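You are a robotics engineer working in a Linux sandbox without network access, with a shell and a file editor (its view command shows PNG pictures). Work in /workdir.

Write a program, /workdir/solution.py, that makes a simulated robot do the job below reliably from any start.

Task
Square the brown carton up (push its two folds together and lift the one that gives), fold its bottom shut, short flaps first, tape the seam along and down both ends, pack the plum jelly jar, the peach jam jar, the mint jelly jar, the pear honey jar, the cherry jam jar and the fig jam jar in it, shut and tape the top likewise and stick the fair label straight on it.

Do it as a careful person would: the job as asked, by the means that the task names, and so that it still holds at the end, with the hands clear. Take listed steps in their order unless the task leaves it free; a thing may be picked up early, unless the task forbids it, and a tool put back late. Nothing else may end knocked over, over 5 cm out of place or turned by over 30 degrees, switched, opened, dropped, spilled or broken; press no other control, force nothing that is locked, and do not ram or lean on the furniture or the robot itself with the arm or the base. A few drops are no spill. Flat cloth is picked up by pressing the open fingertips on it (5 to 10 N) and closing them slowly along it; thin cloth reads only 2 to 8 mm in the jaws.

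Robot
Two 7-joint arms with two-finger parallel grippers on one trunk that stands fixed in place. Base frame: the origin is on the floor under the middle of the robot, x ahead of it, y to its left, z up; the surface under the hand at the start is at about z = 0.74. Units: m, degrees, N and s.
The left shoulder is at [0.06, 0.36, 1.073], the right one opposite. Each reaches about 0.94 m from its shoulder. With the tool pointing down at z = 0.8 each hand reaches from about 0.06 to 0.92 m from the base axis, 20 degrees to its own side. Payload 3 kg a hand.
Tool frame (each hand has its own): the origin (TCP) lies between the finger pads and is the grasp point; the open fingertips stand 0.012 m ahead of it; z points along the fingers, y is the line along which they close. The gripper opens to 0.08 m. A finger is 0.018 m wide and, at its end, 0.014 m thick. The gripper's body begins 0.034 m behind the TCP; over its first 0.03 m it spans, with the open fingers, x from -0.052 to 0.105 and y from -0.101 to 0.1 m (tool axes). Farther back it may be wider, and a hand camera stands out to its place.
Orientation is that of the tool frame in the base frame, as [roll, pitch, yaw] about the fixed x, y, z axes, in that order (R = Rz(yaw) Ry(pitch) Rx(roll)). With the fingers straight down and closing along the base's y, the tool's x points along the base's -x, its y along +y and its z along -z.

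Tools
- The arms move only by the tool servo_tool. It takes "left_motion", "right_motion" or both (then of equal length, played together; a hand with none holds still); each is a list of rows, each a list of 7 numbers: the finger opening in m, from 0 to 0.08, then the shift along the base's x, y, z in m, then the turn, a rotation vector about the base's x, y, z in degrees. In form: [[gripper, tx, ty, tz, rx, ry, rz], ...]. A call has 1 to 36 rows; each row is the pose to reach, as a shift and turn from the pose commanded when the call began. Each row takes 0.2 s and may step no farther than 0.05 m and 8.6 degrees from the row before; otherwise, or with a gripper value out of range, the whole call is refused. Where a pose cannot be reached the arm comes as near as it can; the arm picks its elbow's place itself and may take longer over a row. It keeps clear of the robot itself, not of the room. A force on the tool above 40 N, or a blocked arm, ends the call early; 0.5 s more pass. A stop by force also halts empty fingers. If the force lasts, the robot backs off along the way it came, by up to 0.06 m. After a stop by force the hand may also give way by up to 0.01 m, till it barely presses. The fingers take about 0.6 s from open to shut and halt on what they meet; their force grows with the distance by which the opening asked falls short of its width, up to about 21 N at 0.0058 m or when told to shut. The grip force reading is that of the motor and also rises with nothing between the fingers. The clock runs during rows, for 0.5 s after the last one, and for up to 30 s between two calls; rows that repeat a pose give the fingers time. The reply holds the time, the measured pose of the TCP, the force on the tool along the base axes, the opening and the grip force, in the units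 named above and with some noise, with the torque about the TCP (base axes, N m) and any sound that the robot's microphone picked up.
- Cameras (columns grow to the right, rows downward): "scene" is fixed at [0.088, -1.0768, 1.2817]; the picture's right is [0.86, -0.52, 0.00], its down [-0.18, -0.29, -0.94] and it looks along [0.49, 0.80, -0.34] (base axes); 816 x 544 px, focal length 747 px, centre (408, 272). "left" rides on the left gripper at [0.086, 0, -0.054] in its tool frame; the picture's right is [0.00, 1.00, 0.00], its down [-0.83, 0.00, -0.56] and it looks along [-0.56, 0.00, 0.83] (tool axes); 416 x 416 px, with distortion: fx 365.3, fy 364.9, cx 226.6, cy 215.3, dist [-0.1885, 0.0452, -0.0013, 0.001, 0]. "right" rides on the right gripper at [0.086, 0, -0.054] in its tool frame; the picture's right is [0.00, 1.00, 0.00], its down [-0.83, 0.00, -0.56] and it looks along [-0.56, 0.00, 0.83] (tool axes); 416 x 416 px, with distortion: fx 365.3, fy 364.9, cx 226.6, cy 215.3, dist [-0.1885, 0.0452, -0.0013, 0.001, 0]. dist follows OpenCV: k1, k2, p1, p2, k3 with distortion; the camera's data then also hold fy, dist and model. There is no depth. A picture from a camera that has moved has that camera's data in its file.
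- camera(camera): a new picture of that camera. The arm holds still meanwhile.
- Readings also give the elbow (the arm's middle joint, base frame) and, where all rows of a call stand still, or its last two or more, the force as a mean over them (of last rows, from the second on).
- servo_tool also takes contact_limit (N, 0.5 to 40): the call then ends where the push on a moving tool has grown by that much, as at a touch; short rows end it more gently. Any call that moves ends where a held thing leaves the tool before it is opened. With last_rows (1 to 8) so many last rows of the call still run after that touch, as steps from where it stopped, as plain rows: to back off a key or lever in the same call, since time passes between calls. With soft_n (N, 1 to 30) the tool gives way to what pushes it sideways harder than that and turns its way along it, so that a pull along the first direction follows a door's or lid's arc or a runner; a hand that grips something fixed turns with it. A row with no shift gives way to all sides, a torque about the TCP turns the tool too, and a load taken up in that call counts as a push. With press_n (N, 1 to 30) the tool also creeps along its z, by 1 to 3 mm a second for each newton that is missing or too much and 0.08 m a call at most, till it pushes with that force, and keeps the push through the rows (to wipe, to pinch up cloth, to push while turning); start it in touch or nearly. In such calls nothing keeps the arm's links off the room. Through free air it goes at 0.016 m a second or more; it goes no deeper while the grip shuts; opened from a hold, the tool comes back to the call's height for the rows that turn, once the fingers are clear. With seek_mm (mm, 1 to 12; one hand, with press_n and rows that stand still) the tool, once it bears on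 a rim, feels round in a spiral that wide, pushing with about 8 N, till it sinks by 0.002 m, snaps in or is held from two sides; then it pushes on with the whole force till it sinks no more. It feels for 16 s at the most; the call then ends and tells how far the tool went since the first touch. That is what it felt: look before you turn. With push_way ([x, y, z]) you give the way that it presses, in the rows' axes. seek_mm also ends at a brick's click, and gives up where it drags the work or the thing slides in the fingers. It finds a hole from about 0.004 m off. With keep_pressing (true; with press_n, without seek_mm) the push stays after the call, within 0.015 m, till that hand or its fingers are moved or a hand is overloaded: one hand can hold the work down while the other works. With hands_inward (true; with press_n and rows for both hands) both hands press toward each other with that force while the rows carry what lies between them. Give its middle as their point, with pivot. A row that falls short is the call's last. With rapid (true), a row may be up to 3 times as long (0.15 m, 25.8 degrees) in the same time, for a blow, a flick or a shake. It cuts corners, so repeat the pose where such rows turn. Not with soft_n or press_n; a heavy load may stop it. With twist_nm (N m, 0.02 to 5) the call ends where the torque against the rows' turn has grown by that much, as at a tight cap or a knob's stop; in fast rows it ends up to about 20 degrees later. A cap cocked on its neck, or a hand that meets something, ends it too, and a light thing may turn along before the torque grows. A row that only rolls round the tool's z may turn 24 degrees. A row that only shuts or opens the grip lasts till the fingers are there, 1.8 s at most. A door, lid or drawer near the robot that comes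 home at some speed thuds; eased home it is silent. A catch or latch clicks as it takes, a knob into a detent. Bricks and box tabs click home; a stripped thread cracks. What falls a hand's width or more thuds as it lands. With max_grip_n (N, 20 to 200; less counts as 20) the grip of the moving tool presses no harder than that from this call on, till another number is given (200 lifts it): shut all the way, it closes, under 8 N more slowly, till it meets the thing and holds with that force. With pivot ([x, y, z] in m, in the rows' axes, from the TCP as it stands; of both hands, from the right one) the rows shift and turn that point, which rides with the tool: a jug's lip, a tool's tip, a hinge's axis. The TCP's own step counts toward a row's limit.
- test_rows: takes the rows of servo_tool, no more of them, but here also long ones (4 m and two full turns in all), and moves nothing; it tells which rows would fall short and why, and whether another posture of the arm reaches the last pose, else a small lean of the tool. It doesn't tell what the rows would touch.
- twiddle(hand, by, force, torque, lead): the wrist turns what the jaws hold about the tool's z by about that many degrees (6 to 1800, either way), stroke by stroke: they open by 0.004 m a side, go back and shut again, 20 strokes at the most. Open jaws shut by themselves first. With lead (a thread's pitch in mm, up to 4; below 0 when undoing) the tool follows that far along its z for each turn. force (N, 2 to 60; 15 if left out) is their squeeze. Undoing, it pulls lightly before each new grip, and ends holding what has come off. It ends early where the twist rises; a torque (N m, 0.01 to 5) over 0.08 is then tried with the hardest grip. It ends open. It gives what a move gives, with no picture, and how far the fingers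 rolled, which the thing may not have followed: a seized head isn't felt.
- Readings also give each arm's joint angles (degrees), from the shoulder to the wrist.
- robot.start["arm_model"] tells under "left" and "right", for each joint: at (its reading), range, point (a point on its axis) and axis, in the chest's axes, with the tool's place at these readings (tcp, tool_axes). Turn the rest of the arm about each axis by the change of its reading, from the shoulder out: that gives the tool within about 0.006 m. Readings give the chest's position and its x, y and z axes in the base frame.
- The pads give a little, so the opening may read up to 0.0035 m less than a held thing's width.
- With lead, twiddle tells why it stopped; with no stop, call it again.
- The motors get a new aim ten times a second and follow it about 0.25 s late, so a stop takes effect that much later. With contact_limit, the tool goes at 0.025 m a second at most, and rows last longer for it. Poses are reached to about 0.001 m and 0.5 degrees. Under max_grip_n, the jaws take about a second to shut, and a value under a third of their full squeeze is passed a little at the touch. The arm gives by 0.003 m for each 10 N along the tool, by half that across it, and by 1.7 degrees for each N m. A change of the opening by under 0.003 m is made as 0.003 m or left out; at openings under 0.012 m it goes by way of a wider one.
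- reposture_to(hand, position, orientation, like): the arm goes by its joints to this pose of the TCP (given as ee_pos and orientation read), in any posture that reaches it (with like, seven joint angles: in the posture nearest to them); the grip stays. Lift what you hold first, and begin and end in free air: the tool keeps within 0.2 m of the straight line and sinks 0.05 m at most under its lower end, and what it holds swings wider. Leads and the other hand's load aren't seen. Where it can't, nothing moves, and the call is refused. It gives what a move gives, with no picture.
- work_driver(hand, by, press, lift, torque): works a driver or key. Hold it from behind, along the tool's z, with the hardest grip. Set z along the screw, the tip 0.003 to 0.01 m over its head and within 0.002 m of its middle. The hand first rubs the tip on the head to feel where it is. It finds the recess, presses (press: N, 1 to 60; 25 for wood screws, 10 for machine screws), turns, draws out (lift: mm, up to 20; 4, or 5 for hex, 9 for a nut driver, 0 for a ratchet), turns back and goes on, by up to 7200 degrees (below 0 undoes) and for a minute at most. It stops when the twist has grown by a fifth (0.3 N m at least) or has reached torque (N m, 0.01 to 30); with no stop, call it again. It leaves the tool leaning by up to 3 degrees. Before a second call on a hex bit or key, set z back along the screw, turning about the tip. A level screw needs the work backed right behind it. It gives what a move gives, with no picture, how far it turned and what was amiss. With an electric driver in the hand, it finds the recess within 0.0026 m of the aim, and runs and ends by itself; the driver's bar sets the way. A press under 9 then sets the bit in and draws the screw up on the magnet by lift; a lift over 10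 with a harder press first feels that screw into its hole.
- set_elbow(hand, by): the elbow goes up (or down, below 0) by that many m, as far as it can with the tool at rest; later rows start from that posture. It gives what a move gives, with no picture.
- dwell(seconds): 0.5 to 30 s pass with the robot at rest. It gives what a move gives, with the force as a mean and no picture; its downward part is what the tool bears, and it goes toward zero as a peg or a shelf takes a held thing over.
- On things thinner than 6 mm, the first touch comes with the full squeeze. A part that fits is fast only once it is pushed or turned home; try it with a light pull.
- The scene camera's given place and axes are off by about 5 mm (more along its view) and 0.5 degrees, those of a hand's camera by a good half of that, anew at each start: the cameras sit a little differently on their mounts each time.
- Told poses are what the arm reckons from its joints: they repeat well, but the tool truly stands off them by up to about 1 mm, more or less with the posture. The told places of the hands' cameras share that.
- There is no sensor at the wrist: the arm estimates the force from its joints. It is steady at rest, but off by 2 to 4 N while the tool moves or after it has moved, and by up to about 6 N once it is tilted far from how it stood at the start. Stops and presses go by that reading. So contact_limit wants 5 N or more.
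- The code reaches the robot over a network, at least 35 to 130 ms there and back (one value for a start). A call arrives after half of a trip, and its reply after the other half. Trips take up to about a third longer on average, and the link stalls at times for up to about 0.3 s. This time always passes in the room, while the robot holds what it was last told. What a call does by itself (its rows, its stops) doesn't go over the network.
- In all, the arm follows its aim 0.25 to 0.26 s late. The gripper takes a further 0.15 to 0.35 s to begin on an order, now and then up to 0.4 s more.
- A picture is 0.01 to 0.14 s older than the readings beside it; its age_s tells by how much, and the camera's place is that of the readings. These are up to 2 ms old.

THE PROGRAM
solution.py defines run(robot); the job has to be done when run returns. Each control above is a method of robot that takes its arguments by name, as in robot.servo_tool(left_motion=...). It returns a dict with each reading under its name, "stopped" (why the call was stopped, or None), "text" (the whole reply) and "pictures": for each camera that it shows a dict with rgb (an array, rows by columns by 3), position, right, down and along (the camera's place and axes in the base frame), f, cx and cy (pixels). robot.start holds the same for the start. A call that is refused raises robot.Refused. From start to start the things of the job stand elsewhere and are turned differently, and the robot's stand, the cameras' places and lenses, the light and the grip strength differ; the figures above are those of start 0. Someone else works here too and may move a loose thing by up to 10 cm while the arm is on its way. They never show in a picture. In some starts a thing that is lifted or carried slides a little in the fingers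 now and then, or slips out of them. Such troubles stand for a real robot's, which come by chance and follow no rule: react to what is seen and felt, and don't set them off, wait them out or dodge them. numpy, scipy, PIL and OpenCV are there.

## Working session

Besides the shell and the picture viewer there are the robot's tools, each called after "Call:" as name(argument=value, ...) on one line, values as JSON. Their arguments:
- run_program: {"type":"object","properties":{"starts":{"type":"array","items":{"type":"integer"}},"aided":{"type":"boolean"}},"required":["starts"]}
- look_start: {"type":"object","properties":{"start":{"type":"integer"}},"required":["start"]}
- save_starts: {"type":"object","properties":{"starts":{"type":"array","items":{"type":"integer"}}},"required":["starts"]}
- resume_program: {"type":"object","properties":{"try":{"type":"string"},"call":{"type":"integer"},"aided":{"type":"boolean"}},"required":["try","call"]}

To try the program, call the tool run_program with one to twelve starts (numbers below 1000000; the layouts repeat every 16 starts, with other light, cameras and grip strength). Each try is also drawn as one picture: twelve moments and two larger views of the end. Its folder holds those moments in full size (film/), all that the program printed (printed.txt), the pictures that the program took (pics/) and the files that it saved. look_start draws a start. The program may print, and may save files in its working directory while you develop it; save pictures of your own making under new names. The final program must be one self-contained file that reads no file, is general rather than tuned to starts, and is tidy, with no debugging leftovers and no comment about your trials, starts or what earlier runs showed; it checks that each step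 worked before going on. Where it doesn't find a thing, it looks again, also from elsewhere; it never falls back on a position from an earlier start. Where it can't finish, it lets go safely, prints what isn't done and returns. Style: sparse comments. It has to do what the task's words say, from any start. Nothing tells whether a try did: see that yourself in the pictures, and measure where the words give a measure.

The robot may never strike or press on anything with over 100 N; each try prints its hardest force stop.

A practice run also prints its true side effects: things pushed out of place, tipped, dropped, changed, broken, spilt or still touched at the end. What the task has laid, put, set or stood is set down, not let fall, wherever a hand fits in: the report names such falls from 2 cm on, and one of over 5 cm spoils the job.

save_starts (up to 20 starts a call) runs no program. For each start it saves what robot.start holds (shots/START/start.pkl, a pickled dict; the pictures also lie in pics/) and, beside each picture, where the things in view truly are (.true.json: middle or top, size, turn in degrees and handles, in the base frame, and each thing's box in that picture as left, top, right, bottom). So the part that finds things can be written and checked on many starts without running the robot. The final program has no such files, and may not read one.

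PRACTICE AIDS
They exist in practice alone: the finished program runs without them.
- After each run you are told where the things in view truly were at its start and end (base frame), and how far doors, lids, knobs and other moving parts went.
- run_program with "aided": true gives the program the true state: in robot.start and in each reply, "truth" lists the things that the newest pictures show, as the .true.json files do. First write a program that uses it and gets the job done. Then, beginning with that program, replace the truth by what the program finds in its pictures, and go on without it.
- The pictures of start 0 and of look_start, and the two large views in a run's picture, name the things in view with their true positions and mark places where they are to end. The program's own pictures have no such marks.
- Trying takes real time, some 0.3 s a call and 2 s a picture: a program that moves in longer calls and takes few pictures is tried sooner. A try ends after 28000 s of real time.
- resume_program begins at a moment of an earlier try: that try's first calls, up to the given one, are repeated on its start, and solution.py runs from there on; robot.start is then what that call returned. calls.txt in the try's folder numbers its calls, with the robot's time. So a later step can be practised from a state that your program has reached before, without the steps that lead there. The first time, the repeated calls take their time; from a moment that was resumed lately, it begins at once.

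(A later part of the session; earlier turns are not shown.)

```bash
cd /workdir; cat src/a_geo.py src/d_arms.py src/e_poses.py
```

```text
"""Erects, packs, tapes and labels the carton."""
import math
from itertools import permutations, product

import cv2
import numpy as np
from scipy.optimize import least_squares
from scipy.spatial.transform import Rotation

X, Y, Z = np.eye(3)
HANDS = ("left", "right")
SIDE = {"left": 1, "right": -1}
TABLE = 0.74
BOARD = 0.0035
LONG, SHORT, HIGH, FLAP = 0.21, 0.145, 0.091, 0.074
HALF_L, HALF_N = LONG / 2 + BOARD, SHORT / 2 + BOARD
LID = TABLE + 0.065
LABEL_Z = TABLE + 0.075


class Failed(Exception):
    pass


def vec(*a):
    return np.array(a, float)


def unit(v):
    return np.asarray(v, float) / np.linalg.norm(v)


def sind(a):
    return math.sin(math.radians(a))


def cosd(a):
    return math.cos(math.radians(a))


def turn(axis, deg):
    return Rotation.from_rotvec(unit(axis) * math.radians(deg)).as_matrix()


def heading(deg):
    return vec(cosd(deg), sind(deg), 0)


def angle_between(A, B):
    return math.degrees(Rotation.from_matrix(A @ B.T).magnitude())


def apart(p, q):
    return math.hypot(p[0] - q[0], p[1] - q[1])


def tool(z, x):
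    """Tool axes with the fingers along z and the camera on the side of x."""
    z = unit(z)
    x = unit(x - z * (z @ x))
    return np.column_stack([x, np.cross(z, x), z])


DOWN = tool(-Z, -X)


# ---------------------------------------------------------------- moving
# A pose is (position, axes, opening); an item that is None or left out stays as it is.


def raised(pose, by):
    return (pose[0] + by * Z, *pose[1:])


def sweep(start, end, by=7.0):
    return np.linspace(start, end, math.ceil(abs(end - start) / by) + 1)[1:]


def lean(out, deg):
    """Fingers down, with the wrist leaning to the side where the camera is."""
    return tool(-Z * cosd(deg) - out * sind(deg), out)


def touch(point, R, normal, opening, side=None):
    """Pose whose fingertips, or only the one on the given side, lie against a face at the point."""
    y = 0.0 if side is None else np.sign(R[:, 1] @ side) * (opening / 2 + 0.007)
    wide = opening / 2 + 0.014 if side is None else 0.007
    stand_off = 0.009 * abs(R[:, 0] @ normal) + wide * abs(R[:, 1] @ normal)
    return point + stand_off * normal - R @ vec(0, y, 0.012), R, opening


def looking_at(point, yaw, distance):
    """Fingers down, with the camera looking at the point from the direction yaw."""
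    R = tool(-Z, heading(yaw))
    return point + R @ (distance * vec(0.562, 0, -0.827) - vec(0.086, 0, -0.054)), R


class Arms:
    def __init__(self, robot):
        self.robot, self.state, self.heard = robot, robot.start, ""
        self.aim = {h: self.pose(h) for h in HANDS}
        self.grip = {h: float(np.clip(self.opening(h), 0, 0.08)) for h in HANDS}
        self.gain = dict.fromkeys(HANDS)
        self.mount = {h: np.zeros(6) for h in HANDS}

    def pose(self, h):
        axes = Rotation.from_euler("xyz", self.state[h + "_orientation"], degrees=True).as_matrix()
        return np.array(self.state[h + "_ee_pos"], float), axes

    def force(self, h):
        return np.array(self.state[h + "_ft_force"], float)

    def opening(self, h):
        return self.state[h + "_opening"]

    def trace(self, ways, step, deg):
        """Small steps through the poses, in time with each other for both hands."""
        paths = {h: [(*self.aim[h], self.grip[h])] for h in ways}
        for k in range(max(map(len, ways.values()))):
            legs = {}
            for h, way in ways.items():
                start, asked = paths[h][-1], (*way[min(k, len(way) - 1)], None, None, None)
                legs[h] = start, [old if new is None else new for old, new in zip(start, asked)]
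            count = math.ceil(max(max(np.linalg.norm(b[0] - a[0]) / step, angle_between(b[1], a[1]) / deg, 1)
                                  for a, b in legs.values()))
            for h, (a, b) in legs.items():
                spin = Rotation.from_matrix(b[1] @ a[1].T).as_rotvec()
                paths[h] += [(a[0] + (b[0] - a[0]) * t, Rotation.from_rotvec(spin * t).as_matrix() @ a[1], b[2])
                             for t in np.linspace(0, 1, count + 1)[1:]]
        return {h: path[1:] for h, path in paths.items()}

    def rows(self, paths):
        return {h + "_motion": [[float(g), *map(float, p - self.aim[h][0]),
                                 *map(float, Rotation.from_matrix(R @ self.aim[h][1].T).as_rotvec(degrees=True))]
                                for p, R, g in path] for h, path in paths.items()}

    def move(self, ways, step=0.045, deg=8.0, **options):
        paths, self.heard = self.trace(ways, step, deg), ""
        for first in range(0, max(map(len, paths.values())), 36):
            part = {h: path[first:first + 36] for h, path in paths.items()}
            self.state = self.robot.servo_tool(**self.rows(part), **options)
            lines = self.state["text"].split("\n")
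            self.heard += "".join(line for line in lines if "heard" in line)
            trouble = self.state["stopped"] or next((line for line in lines if "out of reach" in line), None)
            for h, path in part.items():
                self.aim[h], self.grip[h] = self.pose(h) if trouble else path[-1][:2], path[-1][2]
            if trouble:
                raise Failed(trouble)

    def lower(self, h, pose, limit):
        """Goes slowly to the pose, or until the load is set down; returns how far above the pose it ends."""
        try:
            self.go(h, pose, step=0.004, contact_limit=limit)
        except Failed as stop:
            if "as much as was asked" not in str(stop):
                raise
        return self.aim[h][0][2] - pose[0][2]

    def go(self, h, *way, **options):
        self.move({h: way}, **options)

    def both(self, way, **options):
        self.move({h: way(h) for h in HANDS}, **options)

    def shut(self, h):
        self.go(h, (None, None, 0.0))
        return self.opening(h)

    def wait(self, seconds):
        self.state = self.robot.dwell(seconds=seconds)

    def reposture(self, h, pose, like):
        angles = Rotation.from_matrix(pose[1]).as_euler("xyz", degrees=True)
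        self.state = self.robot.reposture_to(hand=h, position=pose[0].tolist(), orientation=angles.tolist(),
                                             like=[float(q) for q in like])
        self.aim[h] = self.pose(h)
        if np.linalg.norm(self.aim[h][0] - pose[0]) > 0.02:
            raise Failed("the arm didn't reach its new posture")

    def look(self, h):
        view = View(self.robot.camera(camera=h)["pictures"][h], self.gain[h], self.mount[h])
        self.gain[h] = view.gain
        return view


# ---------------------------------------------------------------- poses on the carton

ROLLER = 0.012
GUN_GRIP = vec(0.033, 0, -0.004)
GUN_ROLLER = vec(0.208, -0.034, 0)
# The gun is gripped at the tilt at which its handle rests against the hand, so that it cannot sag.
GUN_TILT = 16
LABEL_N = 0.034


def pinch(hinge, along, out, bend, opening=None):
    """Pose that holds a long flap by its faces; it runs from the hinge along, and faces out."""
    z = -(along * cosd(bend) + out * sind(bend))
    y = out * cosd(bend) - along * sind(bend)
    return hinge - 0.055 * z, np.column_stack([np.cross(y, z), y, z]), opening


def nip(tips, ahead, pitch, opening=None):
    """Pose with one finger above the other, pointing ahead and down to the given point."""
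    z, y = ahead * cosd(pitch) - Z * sind(pitch), Z * cosd(pitch) + ahead * sind(pitch)
    return tips - 0.012 * z, np.column_stack([np.cross(y, z), y, z]), opening


class Sleeve:
    """The carton lying on a long wall: x runs through it, away from the robot, and y to the left fold."""

    def __init__(self, p):
        self.origin, self.axes, self.corner = vec(p[0], p[1], TABLE), turn(Z, p[2] + 90), p[3]

    def at(self, x, y, z):
        return self.origin + self.axes @ vec(x, y, z)

    def edge(self, point, R, opening):
        """Pose with the camera-side edge of the fingertips at the point."""
        return point - self.axes @ R @ vec(0.009, 0, 0.012), self.axes @ R, opening

    def on_flat(self, h, press):
        y, z = (0.06, 0.0086) if h == "left" else (-0.2, 0.0121)
        return touch(self.at(0, y, z - press), lean(SIDE[h] * self.axes[:, 1], 0), Z, 0.08)

    def fold(self, h, y, z, tilt):
        inward = -SIDE[h] * Y
        return self.edge(self.at(0, y, z), tool(inward * sind(tilt) - Z * cosd(tilt), inward), 0.04)

    def left_fold(self, gap, tilt=6):
        return self.fold("left", LONG / 2 + gap, 0.0025 + 0.00004 * (tilt - 6), tilt)

    def right_fold(self, gap, corner=1):
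        return self.fold("right", -LONG / 2 - SHORT * cosd(corner) - gap, BOARD + SHORT * sind(corner), 12)

    def right_wall(self, corner, gap=0.0):
        up, out = vec(-cosd(corner), sind(corner)), vec(-sind(corner), -cosd(corner))
        below = -up if corner > 78 else vec(sind(12), -cosd(12))
        y, z = vec(-LONG / 2 - gap, BOARD) + SHORT * up + BOARD * out + 0.015 * below
        return self.fold("right", y, z, 12)

    def lower_flap(self, back, above):
        tip = self.at(-HIGH / 2 - FLAP + 0.007 - back, -0.03, BOARD + above)
        return self.edge(tip, turn(Y, -58) @ DOWN, 0.07)

    def upper_flap(self):
        hinge = self.at(-HIGH / 2, -SHORT * cosd(self.corner), 1.5 * BOARD + SHORT * sind(self.corner))
        return pinch(hinge, -self.axes[:, 0], Z, 8, 0.06)


class Box:
    """The standing carton: l runs along its seam, away from the robot, n to the left, z up from its rim.

    A flap's angle is 0 when it stands straight up and 90 when it is shut."""

    def __init__(self, p, upright):
        self.origin, self.yaw = vec(p[0], p[1], rim_height(upright)), p[2]
        self.l, self.n = heading(p[2]), heading(p[2] + 90)

    def at(self, l, n, z):
        return self.origin + l * self.l + n * self.n + z * Z

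    def flap(self, out, angle, r, off):
        """A point r from the hinge and off the middle of the board, and the flap's outward normal."""
        half, drop = (HALF_N, 0) if abs(out @ self.n) > 0.5 else (HALF_L, 0.004)
        normal = out * cosd(angle) + Z * sind(angle)
        hinge = self.at(0, 0, -drop) + (half - BOARD / 2) * out
        return hinge + r * (Z * cosd(angle) - out * sind(angle)) + off * normal, normal

    def lid(self, l, n):
        """Middle of the lid of a packed jar; towards the ends it stands on the short flaps."""
        return vec(*self.at(l, n, 0)[:2], LID + BOARD + (0.004 if l else 0))

    def pinch(self, opening=None):
        return pinch(self.at(0, HALF_N - BOARD / 2, 0), Z, self.n, 2, opening)

    def push_short(self, h, angle, gap=0.0):
        out = -SIDE[h] * self.l
        r = np.interp(angle, (0, 50, 90, 130), (0.052, 0.042, 0.028, 0.026))
        R = turn(np.cross(Z, out), np.interp(angle, (0, 60), (-10, 8))) @ lean(SIDE[h] * self.n, 10)
        point, normal = self.flap(out, angle, r, BOARD / 2 + gap)
        return touch(point, R, normal, 0.08, -out)

    def pull_short(self, h, angle, gap=0.0):
        """The outer finger takes a spread short flap by its edge, then by its face, near the hand's own side."""
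        out, aside = -SIDE[h] * self.l, SIDE[h] * self.n
        R, opening = lean(aside, 15), 0.08
        if h == "right":
            R, opening = turn(self.n, np.interp(angle, (-60, 20), (-6, 0))) @ R, 0.045
        if angle < 0:
            edge = self.flap(out, angle, FLAP, BOARD / 2)[0]
            return touch(edge + 0.013 * R[:, 2] + gap * out + 0.048 * aside, R, out, opening, out)
        point, normal = self.flap(out, angle, 0.061, BOARD / 2 + gap)
        return touch(point + 0.048 * aside, R, normal, opening, out)

    def push_long(self, h, angle, gap=0.0, tilt=24):
        out = SIDE[h] * self.n
        R = lean(out, tilt)
        if angle < -tilt:
            edge = self.flap(out, angle, FLAP, BOARD / 2)[0]
            return touch(edge + 0.016 * R[:, 2] + gap * R[:, 0], R, R[:, 0], 0.06)
        point, normal = self.flap(out, angle, 0.056, BOARD / 2 + gap)
        return touch(point, R, normal, 0.06)

    def spread_long(self, h, angle, gap=0.0):
        out = SIDE[h] * self.n
        point, normal = self.flap(out, angle, 0.054, -BOARD / 2 - gap - 0.004 * (angle > -5))
        return touch(point, lean(out, 10), -normal, 0.06)

    def spread_short(self, h, angle, gap=0.0):
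        out = -SIDE[h] * self.l
        R, opening = lean(SIDE[h] * self.n, 12), 0.06
        if h == "right":
            R, opening = turn(self.n, np.interp(angle, (-45, 0), (-12, -3))) @ R, 0.036
        point, normal = self.flap(out, angle, 0.05, -BOARD / 2 - gap)
        return touch(point, R, -normal, opening, -out)

    def clamp(self, angle, press=0.0):
        """One fingertip on each long flap near the robot's end; the jaws close along the flaps' arcs."""
        point = self.flap(self.n, angle, 0.056, BOARD / 2)[0] - self.origin
        opening = np.clip(2 * point @ self.n, 0.03, 0.08)
        return touch(self.at(-0.072, 0, point[2] - press), lean(-self.l, 12), Z, opening)

    def steady(self, above, tilt=38):
        return touch(self.at(0.03, 0.056, BOARD / 2 + above), lean(self.n, tilt), Z, 0.07)

    def pin_label(self, above):
        return touch(self.at(0.038, LABEL_N, BOARD / 2 + above), lean(self.l, 18), Z, 0.03)

    def roller(self, l, z, swing):
        """Pose of the hand that holds the gun's roller there; at swing 0 the gun hangs straight down."""
        x, across = self.l * sind(swing) - Z * cosd(swing), -self.n
        gun = np.column_stack([x, np.cross(across, x), across])
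        return self.at(l, 0, z) + gun @ (GUN_GRIP - GUN_ROLLER), gun @ turn(Y, -GUN_TILT) @ DOWN

    def squeeze(self, h, roll, height, gap):
        """The fingertips on a long wall, rolled about the axis across the carton."""
        out, tilt = SIDE[h] * self.n, 9 * cosd(roll)
        R = turn(self.n, roll) @ tool(-out * cosd(tilt) - Z * sind(tilt), -Z)
        return touch(vec(*self.origin[:2], TABLE + height) + (HALF_N + gap) * out, R, out, 0.08)
```

```bash
cd /workdir; sed -n 1,300p src/f_job.py
```

```text
# ---------------------------------------------------------------- the job

# Where the carton is worked on (x, y, yaw), chosen so that both arms reach all round it.
FLAT_PLACE = vec(0.70, -0.05, -90)
WORK_PLACE = vec(0.68, -0.10, -8)
LANDING_PLACE = vec(0.68, -0.145, -8)
ASIDE = {"left": vec(0.58, 0.32, 1.1), "right": vec(0.58, -0.45, 1.1)}
PARKING = {"left": ((0.76, 0.68, 0.60), (0.52, 0.555)), "right": ((0.745, 0.67, 0.595), (-0.72, -0.755))}
# Plum, peach, mint, pear, cherry, fig.
JAMS = np.array([(0.39, 0.31, 0.30), (0.57, 0.32, 0.11), (0.26, 0.53, 0.21),
                 (0.45, 0.39, 0.15), (0.62, 0.22, 0.16), (0.49, 0.33, 0.18)])
# Hand, l, n and the hand's yaw for which its fingers fit between the jars.
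SLOTS = (("left", 0, -0.038, 90), ("left", 0, 0.038, 90), ("left", -0.056, -0.028, 132),
         ("right", -0.056, 0.028, 228), ("right", 0.056, 0.028, 132), ("right", 0.056, -0.028, 228))
NEUTRAL = {"left": (5, 10, 5, 105, 0, 60, -20), "right": (0, 5, 5, 110, 0, 60, -20)}
FLAP_POSTURE = (67, 31, -25, 121, -125, 51, 74)
SQUEEZE_POSTURE = {"left": (2, 60, 15, 78, 70, 78, -135), "right": (-25, 40, 28, 119, 92, 60, -158)}
LABEL_POSTURE = (0, 45, 10, 100, -110, 28, 20)


def need(condition, trouble):
    if not condition:
        raise Failed(trouble)


class Job(Arms):
    def __init__(self, robot):
        super().__init__(robot)
        self.held = {}
        self.lying = self.standing = self.gun = self.label = self.spots = self.views = None
        self.peeled = False

    def let_go(self):
        """Puts down what the hands hold and takes them up and away."""
        for h in ("right", "left"):
            try:
                if h in self.held and self.opening(h) > 0.001 and not self.grip[h]:
                    self.go(h, raised(self.aim[h], 0.1), step=0.03)
                    self.put_down(h, *self.held[h])
                self.held.pop(h, None)
                p, R = self.aim[h]
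                self.go(h, (p, R, max(self.grip[h], min(self.opening(h) + 0.015, 0.08))), (p - 0.05 * R[:, 2],))
                self.go(h, raised(self.aim[h], np.clip(1.08 - self.aim[h][0][2], 0, 0.25)))
            except (Failed, self.robot.Refused):
                self.held.pop(h, None)
        for h in HANDS:
            try:
                self.reposture(h, (ASIDE[h], DOWN), NEUTRAL[h])
            except (Failed, self.robot.Refused):
                pass

    def put_down(self, h, pose, height, opening, slow=0.02):
        self.go(h, raised(pose, height), raised(pose, slow), step=0.04)
        need(self.lower(h, pose, 10) < 0.018, "something is in the way")
        self.go(h, (None, None, opening))
        self.held.pop(h, None)
        self.go(h, raised(self.aim[h], 0.025), step=0.0125)
        self.go(h, raised(pose, min(height, 0.15)))

    # ------------------------------------------------------------ looking

    def scan(self, h):
        """Views of the hand's side of the table from more and more places."""
        for x, y, z in ((0.6, 0.3, 1.16), (0.6, 0.5, 1.16), (0.6, 0.12, 1.16), (0.7, 0.35, 1.1), (0.52, 0.4, 1.1)):
            self.go(h, (vec(x, SIDE[h] * y - 0.05, z), DOWN, 0.08))
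            yield self.look(h)

    def search(self, h, finder, name):
        for view in self.scan(h):
            found = finder(view)
            if found is not None:
                return found
        raise Failed(f"the {name} isn't in sight")

    def survey_jars(self, count):
        """Lids of the jars that stand on the table, from left to right."""
        lids = []
        for views in zip(*map(self.scan, HANDS)):
            for lid in [lid for view in views for lid in find_lids(view)]:
                inside = self.standing is not None and apart(lid, self.standing) < 0.11
                if not inside and all(apart(lid, other) > 0.03 for other in lids):
                    lids.append(lid)
            if len(lids) >= count:
                return sorted(lids, key=lambda lid: -lid[1])
        raise Failed("not all jars are in sight")

    def overlook(self, point):
        """Both cameras look at the point from the robot's side, and again from elsewhere if asked."""
        for yaw, distance in ((125, 0.48), (100, 0.55), (145, 0.58)):
            self.both(lambda h: [(*looking_at(point, SIDE[h] * yaw, distance), 0.08)])
            yield [self.look(h) for h in HANDS]

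    def see_sleeve(self, *corners):
        middle = vec(0.7, -0.1, TABLE + 0.04) if self.lying is None else Sleeve(self.lying).at(0, -0.05, 0.05)
        for views in self.overlook(middle):
            if corners:
                guesses = [np.r_[self.lying[:3], corner] for corner in corners]
                found = find_carton(views, lying_shape, guesses, (0.015, 0.015, 5, 12))
            else:
                found = find_flat_carton(views)
            if found is not None:
                self.lying = found
                return Sleeve(found)
        raise Failed("the carton isn't in sight")

    def see_box(self, upright, *flaps):
        """flaps: pairs of angles that the short and the long upper flaps may have."""
        guesses = [np.r_[self.standing[:3], 90, short, short, long, long] for short, long in flaps]
        for views in self.overlook(vec(*self.standing[:2], rim_height(upright) - 0.025)):
            found = find_carton(views, lambda p: standing_shape(p, upright), guesses, (0.015, 0.015, 5, 3, 8, 8, 8, 8))
            if found is not None:
                self.standing, self.views = found, views
                return Box(found, upright)
        raise Failed("the carton isn't in sight")

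    # ------------------------------------------------------------ jars

    def jar_grip(self, h, lid, near):
        """Yaw at which the fingers keep clear of the things near, and the tilt that a far jar needs."""
        x, y = lid[:2] - (0.06, 0.36 * SIDE[h])
        tilt, outward = np.clip(300 * (math.hypot(x, y) - 0.765), 0, 35), math.degrees(math.atan2(y, x))
        turns = range(-90, 91, 15) if tilt < 8 else range(-30, 31, 15)
        yaw = max((outward + a for a in turns), key=lambda a: min(
            0.018, *(room(lid + s * heading(a + 90), near) for s in (0.044, -0.044))) - 1e-5 * abs(a - outward))
        return yaw, turn(Y, -tilt) @ DOWN

    def take_jar(self, h, lid, R, depth):
        back = 0.06 * R[:, 2] * (1, 1, 0)
        self.go(h, (lid + 0.13 * Z - back, R, 0.074), (lid + (0.06 + np.linalg.norm(back)) * Z - back,))
        seen = lid_centre(self.look(h), lid)
        need(seen is not None and apart(seen, lid) < 0.013, "a jar isn't where it was")
        self.go(h, (seen + 0.022 * Z,), step=0.025)
        self.go(h, (seen - depth * Z,), contact_limit=12)
        width = self.shut(h)
        self.held[h] = ((seen - depth * Z, R), 0.12, 0.074)
        need(0.046 < width < 0.056, "the fingers missed a jar")
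        return width

    def park_jars(self):
        """Makes room round the carton."""
        lids = self.survey_jars(6)
        self.label = self.search("left", find_label, "label")
        self.gun = self.search("right", find_gun, "tape gun")
        fixtures = feeder_shape(self.label) + gun_shape(self.gun)
        if self.spots is None:
            rows = {h: [[vec(x, y, LID) for x in xs] for y in ys] for h, (xs, ys) in PARKING.items()}
            self.spots = {h: max(rows[h], key=lambda row: min([0.07] + [room(p, fixtures) for p in row])) for h in HANDS}
        for h, own in zip(HANDS, (lids[:3], lids[3:])):
            loose = sorted((j for j in own if all(apart(j, p) > 0.02 for p in self.spots[h])), key=lambda j: j[0])
            free = [p for p in self.spots[h] if all(apart(j, p) > 0.02 for j in own)]
            while loose:
                lid, spot = loose.pop(0), free.pop(0)
                yaw, R = self.jar_grip(h, lid, fixtures + [drum(j, 0.026, 0) for j in loose])
                self.take_jar(h, lid, turn(Z, yaw) @ R, 0.007)
                self.go(h, raised(self.aim[h], 0.1))
                self.put_down(h, (spot - 0.0065 * Z, R), 0.1, 0.074)

    def calibrate(self):
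        """Finds how the hand cameras sit by looking at the parked jars from several sides."""
        sightings = {h: [] for h in HANDS}
        for yaw, distance in ((180, 0.22), (110, 0.24), (120, 0.45), (180, 0.45), (230, 0.42), (235, 0.24)):
            self.both(lambda h: [(*looking_at(self.spots[h][1], SIDE[h] * yaw, distance), 0.08)])
            for h in HANDS:
                view = self.look(h)
                seen = [lid_centre(view, spot) for spot in self.spots[h]]
                sightings[h] += [(view, k, view.project(lid)) for k, lid in enumerate(seen) if lid is not None]
        self.both(lambda h: [raised(self.aim[h], 0.1), (ASIDE[h], DOWN)])
        for h in HANDS:
            need(len(sightings[h]) >= 10, "the parked jars aren't in sight")
            self.mount[h], misfit = camera_mount(sightings[h], self.spots[h])
            need(misfit < 5, "the views of the parked jars don't agree")

    def empty_slots(self):
        box = self.see_box(True, (-60, -65))
        self.both(lambda h: [(ASIDE[h], DOWN)])
        return box, [slot for slot in SLOTS if all(lid_centre(view, box.lid(*slot[1:3])) is None for view in self.views)]

    def pack(self):
        box, slots = self.empty_slots()
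        for lid, (h, l, n, yaw) in zip(self.name_jars(slots), slots):
            other = HANDS[h == "left"]
            if apart(self.aim[other][0], box.origin) < 0.33:
                self.go(other, (ASIDE[other], DOWN))
            width = self.take_jar(h, lid, DOWN, 0.003)
            self.go(h, raised(self.aim[h], 0.15))
            place = box.lid(l, n) - 0.003 * Z, tool(-Z, heading(box.yaw + yaw))
            self.put_down(h, place, 0.15, width + 0.007, slow=0.075)
        need(not self.empty_slots()[1], "not all jars stand in the carton")

    def name_jars(self, slots):
        """Lids of the jars that are still to pack in the order of the list, each hand's by their colours."""
        lids, ordered = self.survey_jars(len(slots)), []
        for h, jams in zip(HANDS, (JAMS[:3], JAMS[3:])):
            own = lids[len(ordered):][:sum(slot[0] == h for slot in slots)]
            if len(own) > 1:
                self.go(h, looking_at(np.mean(own, 0) - 0.03 * Z, SIDE[h] * 120, 0.3))
                view = self.look(h)
                colours = np.array([jam_colour(view, lid) for lid in own])
                order = min(permutations(range(len(own))), key=lambda o: np.sum((colours[list(o)] - jams[-len(own):]) ** 2))
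                own = [own[k] for k in order]
            ordered += own
        return ordered

    # ------------------------------------------------------------ squaring up

    def slide_flat(self):
        """Both hands press on the flat carton and slide it to where they reach its folds."""
        for press in (0.003, 0.003, 0.004, 0.005, 0.005):
            sleeve = self.see_sleeve()
            if apart(self.lying, FLAT_PLACE) < 0.012 and abs(self.lying[2] - FLAT_PLACE[2]) < 4:
                return sleeve
            way = [Sleeve(p) for p in np.linspace(self.lying, np.r_[FLAT_PLACE, 2], 7)]
            self.both(lambda h: [sleeve.on_flat(h, -0.15), sleeve.on_flat(h, -0.02)])
            self.both(lambda h: [sleeve.on_flat(h, -0.004)], step=0.008)
            self.both(lambda h: [sleeve.on_flat(h, press)], step=0.0015)
            self.both(lambda h: [place.on_flat(h, press) for place in way[1:]], step=0.008, deg=3)
            self.both(lambda h: [way[-1].on_flat(h, -0.1)])
            self.lying = np.r_[FLAT_PLACE, 2]
        raise Failed("the flat carton doesn't slide")

    def open_folds(self, sleeve):
        def folds(gap, up=0.0):
            return {"left": [raised(sleeve.left_fold(gap), up)], "right": [raised(sleeve.right_fold(gap), up)]}

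        self.move(folds(0.01, 0.1))
        self.move(folds(0.005), step=0.02)
        self.move(folds(-0.005), step=0.003)
        lifts = ((3, 6), (6, 6), (12, 6), (20, 10), (30, 20), (40, 28), (50, 36), (60, 44))
        self.move({"left": [sleeve.left_fold(-0.0075, tilt) for _, tilt in lifts],
                   "right": [sleeve.right_fold(-0.0075, corner) for corner, _ in lifts]}, step=0.005, deg=4)
        self.wait(2)
        self.go("right", *[sleeve.right_fold(0.0004 * (60 - a) - 0.0075, a) for a in (50, 40, 30, 20)], step=0.015)
        clear = sleeve.right_fold(0.025, 20)
        self.move({"left": [raised(sleeve.left_fold(0.008, 44), 0.01), raised(sleeve.left_fold(0.03, 20), 0.2)],
                   "right": [clear, raised(clear, 0.15)]})

    def overbend(self, sleeve, seconds):
        """Bends the corners well past square, since the card springs back."""
        waiting = sleeve.at(-0.17, 0.12, 0.22), turn(Y, -20) @ DOWN, 0.07
        beside = sleeve.right_wall(sleeve.corner - 3, 0.012)
        self.move({"left": [waiting], "right": [raised(beside, 0.2)]})
        self.move({"left": [sleeve.lower_flap(0.04, 0.03), sleeve.lower_flap(0, 0.005)], "right": [beside]}, step=0.035)
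        self.go("left", sleeve.lower_flap(0, -0.006), step=0.004)
        self.go("right", *map(sleeve.right_wall, sweep(sleeve.corner, 135.5, 5)))
        self.wait(seconds)
        self.go("right", *map(sleeve.right_wall, sweep(135.5, 63, 5)), raised(sleeve.right_wall(63, 0.01), 0.12))
        self.go("left", sleeve.lower_flap(0, 0.01), sleeve.lower_flap(0.06, 0.04), step=0.02)
        self.go("left", waiting)

    def square(self):
        if self.lying is None or self.see_sleeve(2, 25, 90, 50, 70).corner < 12:
            self.open_folds(self.slide_flat())
            need(self.see_sleeve(25, 2, 40).corner >= 12, "the folds didn't give")
        for seconds in (12, 18, 25):
            if self.lying[3] > 87:
                return
            self.overbend(Sleeve(self.lying), seconds)
            self.see_sleeve(90, 70)
        need(self.lying[3] > 84, "the carton springs back from square")

    def stand_up(self):
        """Stands the tube on its top flaps, so that the bottom can be shut from above."""
        if self.standing is not None:
            return
        hold, goal = self.see_sleeve(90).upper_flap(), Box(WORK_PLACE, False).pinch()
        self.move({"left": [(vec(0.48, 0.18, 1.02), turn(Y, -30) @ DOWN, 0.06)], "right": [(ASIDE["right"], DOWN)]})
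        self.reposture("left", (hold[0] - 0.1 * hold[1][:, 2], hold[1]), FLAP_POSTURE)
        self.go("left", hold, step=0.03)
        need(0.001 < self.shut("left") < 0.007, "the fingers missed the flap")
        self.go("left", raised(hold[:2], 0.125), raised(goal, 0.06), step=0.02, deg=5)
        self.release_flap(goal)
        self.reposture("left", looking_at(goal[0] - 0.08 * Z, 125, 0.48), NEUTRAL["left"])

    def release_flap(self, goal):
        self.standing = WORK_PLACE
        self.go("left", raised(goal, 0.015), step=0.015)
        self.lower("left", goal, 7)
        self.go("left", (None, None, 0.05))
        self.go("left", raised(goal, 0.09))

    def settle(self, upright, *flaps):
        """Lifts the carton to the work place by a flap that still stands up, if it is off it."""
        for _ in range(4):
            box = self.see_box(upright, (0, 0), *flaps)
            in_place = apart(self.standing, WORK_PLACE) < 0.009 and abs(box.yaw - WORK_PLACE[2]) < 3
            if in_place or abs(self.standing[6]) > 12:
                return box
            hold, goal = box.pinch(0.05), Box(WORK_PLACE, upright).pinch()
            self.move({"left": [raised(hold, 0.08)], "right": [(ASIDE["right"], DOWN)]})
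            self.go("left", hold, step=0.025)
            need(0.001 < self.shut("left") < 0.007, "the fingers missed the flap")
            self.go("left", raised(hold[:2], 0.015), raised(goal, 0.015), step=0.015, deg=4)
            self.release_flap(goal)
        raise Failed("the carton doesn't stay at the work place")

    # ------------------------------------------------------------ flaps

    def fold_short(self):
```

```bash
cd /workdir; sed -n 300,600p src/f_job.py
```

```text
    def fold_short(self):
        box = self.settle(False, (50, 0), (90, 0))
        self.both(lambda h: [raised(box.push_short(h, 0, 0.01), 0.04)])
        self.both(lambda h: [box.push_short(h, 0, 0.01)] + [box.push_short(h, a) for a in sweep(0, 120)], step=0.015)
        self.both(lambda h: [(vec(*self.aim[h][0][:2], box.origin[2] - 0.038),)], step=0.004)
        self.wait(9)
        self.both(lambda h: [raised(self.aim[h], 0.115)], step=0.02)
        self.see_box(False, (90, 0), (50, 0), (0, 0))
        need(min(self.standing[4:6]) > 65, "the short flaps have sprung back")

    def fold_long(self):
        box = self.see_box(False, (90, 0), (90, 50))
        self.both(lambda h: [raised(box.push_long(h, 0, 0.01), 0.07), box.push_long(h, 0, 0.01)])
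        self.both(lambda h: [box.push_long(h, a) for a in sweep(0, 84)], step=0.015, contact_limit=16)
        self.both(lambda h: [box.push_long(h, 92)], step=0.004)
        self.wait(7)
        self.both(lambda h: [box.push_long(h, a) for a in sweep(92, 45)] + [raised(box.push_long(h, 45, 0.01), 0.1)])
        self.see_box(False, (90, 50), (90, 0))
        need(min(self.standing[6:]) > 28, "the long flaps have sprung back")

    def bottom_is_up(self):
        box = self.see_box(False, (90, 90))
        seam = np.vstack([view.along(box.at(-0.09, 0, 0), box.at(0.09, 0, 0)) for view in self.views])
        return (is_tape(seam) & (seam[:, 0] > 0.75)).mean() > 0.5

    def turn_over(self):
        """Both hands squeeze the long walls and roll the carton end over end."""
        if not self.bottom_is_up():
            return
        box, goal = Box(self.standing, False), Box(LANDING_PLACE, True)
        low, high = 0.105, 0.17
        end = HIGH + FLAP + BOARD / 2 - low
        for h in HANDS:
            self.go(h, (box.at(-0.03, 0.2 * SIDE[h], 0.16),))
            self.reposture(h, box.squeeze(h, 0, 0.26, 0.08), SQUEEZE_POSTURE[h])
        self.both(lambda h: [box.squeeze(h, 0, low + 0.01, 0.04), box.squeeze(h, 0, low, 0.008)], step=0.03)
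        self.both(lambda h: [box.squeeze(h, 0, low, -0.004)], step=0.003)
        self.both(lambda h: [box.squeeze(h, 0, high, -0.004)], step=0.015)
        self.both(lambda h: [box.squeeze(h, roll, high, -0.004) for roll in sweep(0, 180, 6)])
        self.both(lambda h: [goal.squeeze(h, 180, z, -0.004) for z in (0.15, end + 0.012)], step=0.015, deg=3)
        self.both(lambda h: [goal.squeeze(h, 180, end, -0.004), goal.squeeze(h, 180, end, 0.012)], step=0.004)
        self.both(lambda h: [goal.squeeze(h, 180, end + 0.05, 0.015), goal.squeeze(h, 180, 0.27, 0.08)], step=0.035)
        self.standing = LANDING_PLACE
        for h in HANDS:
            self.reposture(h, looking_at(goal.origin, SIDE[h] * 125, 0.48), NEUTRAL[h])
        need(not self.bottom_is_up(), "the carton hasn't turned over")

    def spread_flaps(self):
        """Bends the top flaps outward, out of the hands' way."""
        box = self.settle(True, (0, -65), (-60, -65))
        for pose, angle in ((box.spread_long, -118), (box.spread_short, -110)):
            self.both(lambda h: [raised(pose(h, 0, 0.008), 0.07)])
            self.both(lambda h: [pose(h, 0, 0.008)] + [pose(h, a) for a in sweep(0, angle)], step=0.018)
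            self.wait(6)
            self.both(lambda h: [pose(h, a) for a in sweep(angle, -55, 10)] + [raised(pose(h, -55), 0.12)])
        self.see_box(True, (-60, -65), (0, -65), (0, 0))
        need(max(self.standing[4:]) < -40, "the top flaps don't stay open")

    def shut_top(self):
        """The left hand keeps both short flaps down until the first long flap lies over them."""
        box = self.see_box(True, (-60, -65), (55, -65), (80, 38))
        if min(self.standing[6:]) > 28:
            return
        start = min(*self.standing[4:6], 0) - 2
        self.both(lambda h: [raised(box.pull_short(h, start, 0.012), 0.12)])
        self.both(lambda h: [box.pull_short(h, start, 0.012)], step=0.02)
        self.both(lambda h: [box.pull_short(h, a) for a in sweep(start, 40)], step=0.015)
        self.move({"left": [box.pull_short("left", max(a - 28, 40)) for a in sweep(40, 126)],
                   "right": [box.pull_short("right", min(a, 97)) for a in sweep(40, 126)]}, step=0.015)
        for h, angle, reached in (("right", self.standing[7] - 2, 65), ("left", self.standing[6] - 2, -24)):
            p, out, beside = self.aim[h][0], SIDE[h] * box.n, box.push_long(h, angle, 0.014)
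            self.go(h, (p + 0.03 * Z + 0.012 * out,), (p + 0.09 * Z + 0.08 * out,), raised(beside, 0.08), beside)
            self.go(h, *[box.push_long(h, a) for a in sweep(angle, reached)], step=0.015)
        self.go("right", *[box.push_long("right", a) for a in sweep(65, 91)], step=0.015)
        self.go("left", *[box.push_long("left", a, tilt=max(24, 18 + 0.15 * a)) for a in sweep(-24, 90)], step=0.015)
        self.wait(7)
        self.both(lambda h: [box.push_long(h, a, tilt=28 + 4 * SIDE[h]) for a in sweep(90, 34, 14)]
                  + [raised(box.push_long(h, 34, 0.02), 0.08)])
        self.see_box(True, (80, 38), (55, 0), (55, -65))
        need(min(self.standing[6:]) > 28, "the top flaps have sprung back")

    # ------------------------------------------------------------ tape

    def take_gun(self):
        for _ in range(3):
            yaw = turn(Z, self.gun[2])
            hold = vec(*self.gun[:2], TABLE + 0.024) + GUN_GRIP[0] * yaw[:, 0], yaw @ turn(Y, 0.5 - GUN_TILT) @ DOWN
            self.go("right", (hold[0] + 0.25 * Z, yaw @ DOWN, 0.04), (hold[0] + 0.17 * Z,))
            seen = best_fit([self.look("right")], gun_shape, [self.gun], (0.01, 0.01, 4), 0.4)
            steady = seen is not None and apart(seen, self.gun) < 0.001 and abs(seen[2] - self.gun[2]) < 0.7
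            self.gun = seen if seen is not None else self.search("right", find_gun, "tape gun")
            if steady:
                break
        self.go("right", raised(hold, 0.03))
        self.go("right", hold, step=0.01)
        width = self.shut("right")
        self.held["right"] = ((hold[0] + 0.001 * Z, hold[1]), 0.25, 0.038)
        need(0.019 < width < 0.025, "the fingers missed the gun's handle")
        self.go("right", raised(hold, 0.25), step=0.03)

    def press_until(self, sound, pose, depths, box, limit):
        """Presses the gun on an end wall, step by step, until the sound comes or the push has grown to the limit."""
        before = self.force("right")
        for depth in depths:
            self.go("right", pose(depth), step=0.005)
            if sound in self.heard or abs((self.force("right") - before) @ box.l) > limit:
                return depth
        return None

    def is_taped(self, box):
        """Looks along the seam from both ends."""
        for h, way, yaw in (("left", -1, 160), ("right", 1, -30)):
            before = self.aim[h]
            self.go(h, looking_at(box.at(way * HALF_L, 0, -0.01), box.yaw + yaw, 0.185))
            view = self.look(h)
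            self.go(h, before)
            seam = [view.along(box.at(0, n, 0), box.at(way * 0.104, n, 0)) for n in (-0.012, 0.012)]
            wall = view.along(box.at(way * HALF_L, 0, -0.002), box.at(way * HALF_L, 0, -0.038))
            if min(is_tape(line).mean() for line in seam + [wall]) < 0.9:
                return False
        return True

    def tape(self, upright):
        for strip in range(3):
            box = self.see_box(upright, (90, 90), (90, 55), (80, 38))
            if min(self.standing[6:]) > 65 and self.is_taped(box):
                return
            need(strip < 2, "the tape doesn't cover the seam and both ends")
            self.lay_tape(box)

    def lay_tape(self, box):
        end, top, low = HALF_L + ROLLER, BOARD / 2 + ROLLER, -0.04
        self.move({"left": [raised(box.clamp(30), 0.08)], "right": [(ASIDE["right"], DOWN)]})
        self.go("left", box.clamp(30, -0.008), step=0.025)
        for angle in (45, 60, 75):
            self.go("left", box.clamp(angle), step=0.005)
        self.go("left", box.clamp(90), box.clamp(90, 0.006), step=0.004)
        self.take_gun()

        self.go("right", box.roller(end + 0.02, 0.09, 14), step=0.04, deg=7)
        self.go("right", box.roller(end + 0.01, 0, 14), box.roller(end + 0.007, low, 14), step=0.02)
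        depth = self.press_until("rip", lambda d: box.roller(end - d, low, 14), np.arange(0.002, 0.024, 0.003), box, 8)
        need(depth is not None, "the tape doesn't take on the far end")
        self.go("right", box.roller(end - depth - 0.003, low, 14), box.roller(end - depth - 0.003, -0.006, 16), step=0.005)
        self.go("right", box.roller(end - 0.002, -0.004, 14), box.roller(end - 0.002, top + 0.006, 14),
                box.roller(0.096, top + 0.006, 5), step=0.005, deg=4)
        self.go("right", box.roller(0.096, top - 0.003, 5), step=0.003)
        self.go("right", box.roller(0.05, top - 0.003, 0), step=0.008)
        need(self.opening("right") < 0.0245, "the gun has turned in the fingers")

        self.go("left", raised(self.aim["left"], 0.03), box.steady(0.03), box.steady(0.004))
        self.go("left", box.steady(-0.007), step=0.004)
        self.go("right", *[box.roller(l, top - 0.003, swing) for l, swing in ((0, 0), (-0.05, 5), (-0.09, 15), (-0.105, 20))],
                step=0.008, deg=3)
        self.go("right", box.roller(-0.106, top + 0.005, 22), box.roller(-end - 0.008, top + 0.002, 45),
                box.roller(-end - 0.008, -0.008, 76), step=0.008, deg=5)
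        self.go("left", box.steady(-0.007, 8), deg=5)
        depth = self.press_until("rip", lambda d: box.roller(d - end, -0.008, 76), np.arange(-0.002, 0.017, 0.003), box, 4.5)
        need(depth is not None, "the tape doesn't take on the near end")
        self.go("right", box.roller(depth + 0.003 - end, low, 76), step=0.004)
        self.go("right", box.roller(depth - 0.003 - end, low, 60), box.roller(depth - 0.003 - end, low, 40), deg=4)
        if "snap" not in self.heard:
            self.press_until("snap", lambda d: box.roller(depth + d - end, low, 38), np.arange(-0.001, 0.014, 0.002), box, 9)
        self.go("right", box.roller(-end - 0.03, low, 40), step=0.01)
        self.go("right", box.roller(-end - 0.03, 0.05, 30), (vec(0.5, -0.4, box.origin[2] + 0.24),), step=0.03)
        self.go("left", box.steady(0.03, 8), box.steady(0.16, 8))
        self.put_down("right", *self.held["right"])

    # ------------------------------------------------------------ label

    def peel_label(self):
        self.go("left", looking_at(vec(*self.label[:2], LABEL_Z), 180, 0.26))
        seen = find_label(self.look("left"))
        self.label = self.search("left", find_label, "label") if seen is None else seen
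        ahead = heading(self.label[2])

        def at(along, up, pitch, opening=None):
            return nip(vec(*self.label[:2], LABEL_Z + up) + along * ahead, ahead, pitch, opening)

        self.go("left", (at(-0.1, 0.15, 40)[0], None, 0.03))
        self.reposture("left", at(-0.08, 0.07, 40), LABEL_POSTURE)
        self.go("left", at(-0.063, 0.019, 40), at(-0.032, -0.003, 40), at(-0.032, 0.0055, 40), step=0.012)
        self.shut("left")
        self.go("left", at(-0.033, 0.012, 42), at(-0.03, 0.028, 45), at(-0.018, 0.058, 45), step=0.005)
        self.go("left", at(-0.023, 0.1, 45), step=0.01)
        self.go("left", at(-0.04, 0.14, 45))

    def held_label(self, box):
        """How the label sits in the left hand, as the right camera sees it over the carton."""
        hover = nip(box.at(-0.009, LABEL_N, 0.087), box.l, 40, 0.0)
        if angle_between(self.aim["left"][1], hover[1]) > 60:
            self.reposture("left", raised(hover, 0.1), LABEL_POSTURE)
        self.go("left", raised(hover, 0.035), hover, step=0.03, deg=6)
        for yaw in (-70, -50):
            self.go("right", (*looking_at(box.at(0.02, LABEL_N, 0.055), box.yaw + yaw, 0.25), 0.08))
            seat = best_fit([self.look("right")], lambda p: held_label_shape(p, self.pose("left")),
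                            [(0, 0, 0, 8), (0.012, 0, 15, 8), (0.012, 0, -15, 8)], (0.01, 0.008, 10, 3), 0.55, paperness)
            if seat is not None:
                return seat
        return None

    def lay_label(self, box, seat):
        """Lays it far end first; the right hand holds it down while the left finger comes off the glue."""
        def at(along, up, opening=None):
            p, R, _ = nip(box.at(along, LABEL_N, BOARD / 2 + up), box.l, 40)
            straight = R @ turn(Y, -seat[2])
            return p - 0.002 * R[:, 2] - straight @ vec(seat[1], 0, max(seat[0], -0.004)), straight, opening

        self.go("left", at(-0.009, 0.08), at(-0.009, 0.07))
        self.go("left", at(-0.015, 0.055), at(-0.022, 0.042), at(-0.028, 0.029), at(-0.031, 0.019), step=0.005)
        self.go("right", box.pin_label(0.1), box.pin_label(0.02))
        self.go("right", box.pin_label(-0.0035), step=0.004)
        self.go("left", at(-0.031, 0.022, 0.008), (), ())
        self.go("left", at(-0.047, 0.027), at(-0.066, 0.034), step=0.004)
        self.move({"left": [at(-0.09, 0.1), at(-0.09, 0.16)], "right": [box.pin_label(0.06), (ASIDE["right"], DOWN)]})
        self.reposture("left", (ASIDE["left"], DOWN), NEUTRAL["left"])

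    def laid_label(self, box):
        for yaw, distance in ((180, 0.28), (230, 0.34)):
            self.go("right", (*looking_at(box.at(0, LABEL_N, 0), box.yaw + yaw, distance), 0.08))
            label = find_label(self.look("right"), box.origin[2] + BOARD / 2)
            if label is not None and apart(label, box.origin) < 0.1:
                return label
        return None

    def stick_label(self):
        box = self.see_box(True, (90, 90))
        self.both(lambda h: [(ASIDE[h], DOWN)])
        label = self.laid_label(box) if self.peeled else None
        if label is None:
            seat = self.held_label(box) if self.peeled else None
            if seat is None:
                self.go("right", (ASIDE["right"], DOWN))
                if self.peeled:
                    self.reposture("left", (ASIDE["left"], DOWN), NEUTRAL["left"])
                self.peeled = True
                self.peel_label()
                seat = self.held_label(box)
            need(seat is not None, "the label isn't in the fingers")
            self.lay_label(box, seat)
            label = self.laid_label(box)
            need(label is not None, "the label isn't on the carton")
        self.press_label(label, box.origin[2] + BOARD / 2)
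        need(abs(label[2] - box.yaw) < 4, "the label is askew")

    def press_label(self, label, top):
        for opening in (0.04, 0.0):
            presses = [(vec(*label[:2], top + 0.012) + along * heading(label[2]), turn(Z, label[2]) @ DOWN, opening)
                       for along in (0.0375, 0.0125, -0.0125, -0.0375)]
            self.go("right", raised(presses[0], 0.02), (), ())
            self.go("right", *[raised(press, z) for press in presses for z in (0.008, -0.0035, -0.0035, -0.0035, 0.008)], step=0.007)
        self.go("right", raised(self.aim["right"], 0.1), (ASIDE["right"], DOWN, 0.08))


# What is done, how, and how often it may be tried.
STEPS = (("making room round the carton", Job.park_jars, 12),
         ("checking the hand cameras", Job.calibrate, 3),
         ("squaring the carton", Job.square, 4),
         ("standing it bottom up", Job.stand_up, 5),
         ("folding the short bottom flaps", Job.fold_short, 4),
         ("folding the long bottom flaps", Job.fold_long, 3),
         ("taping the bottom", lambda job: job.tape(False), 5),
         ("turning the carton over", Job.turn_over, 3),
         ("opening the top", Job.spread_flaps, 4),
         ("packing the jars", Job.pack, 12),
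         ("shutting the top", Job.shut_top, 3),
         ("taping the top", lambda job: job.tape(True), 5),
         ("sticking the label on", Job.stick_label, 4))


def run(robot):
    job = Job(robot)
    for number, (name, step, tries) in enumerate(STEPS):
        for _ in range(tries):
            try:
                step(job)
                break
            except (Failed, robot.Refused) as trouble:
                print(f"Trouble in {name}: {trouble}")
                job.let_go()
        else:
            print("Not done: " + ", ".join(entry[0] for entry in STEPS[number:]))
            return
```

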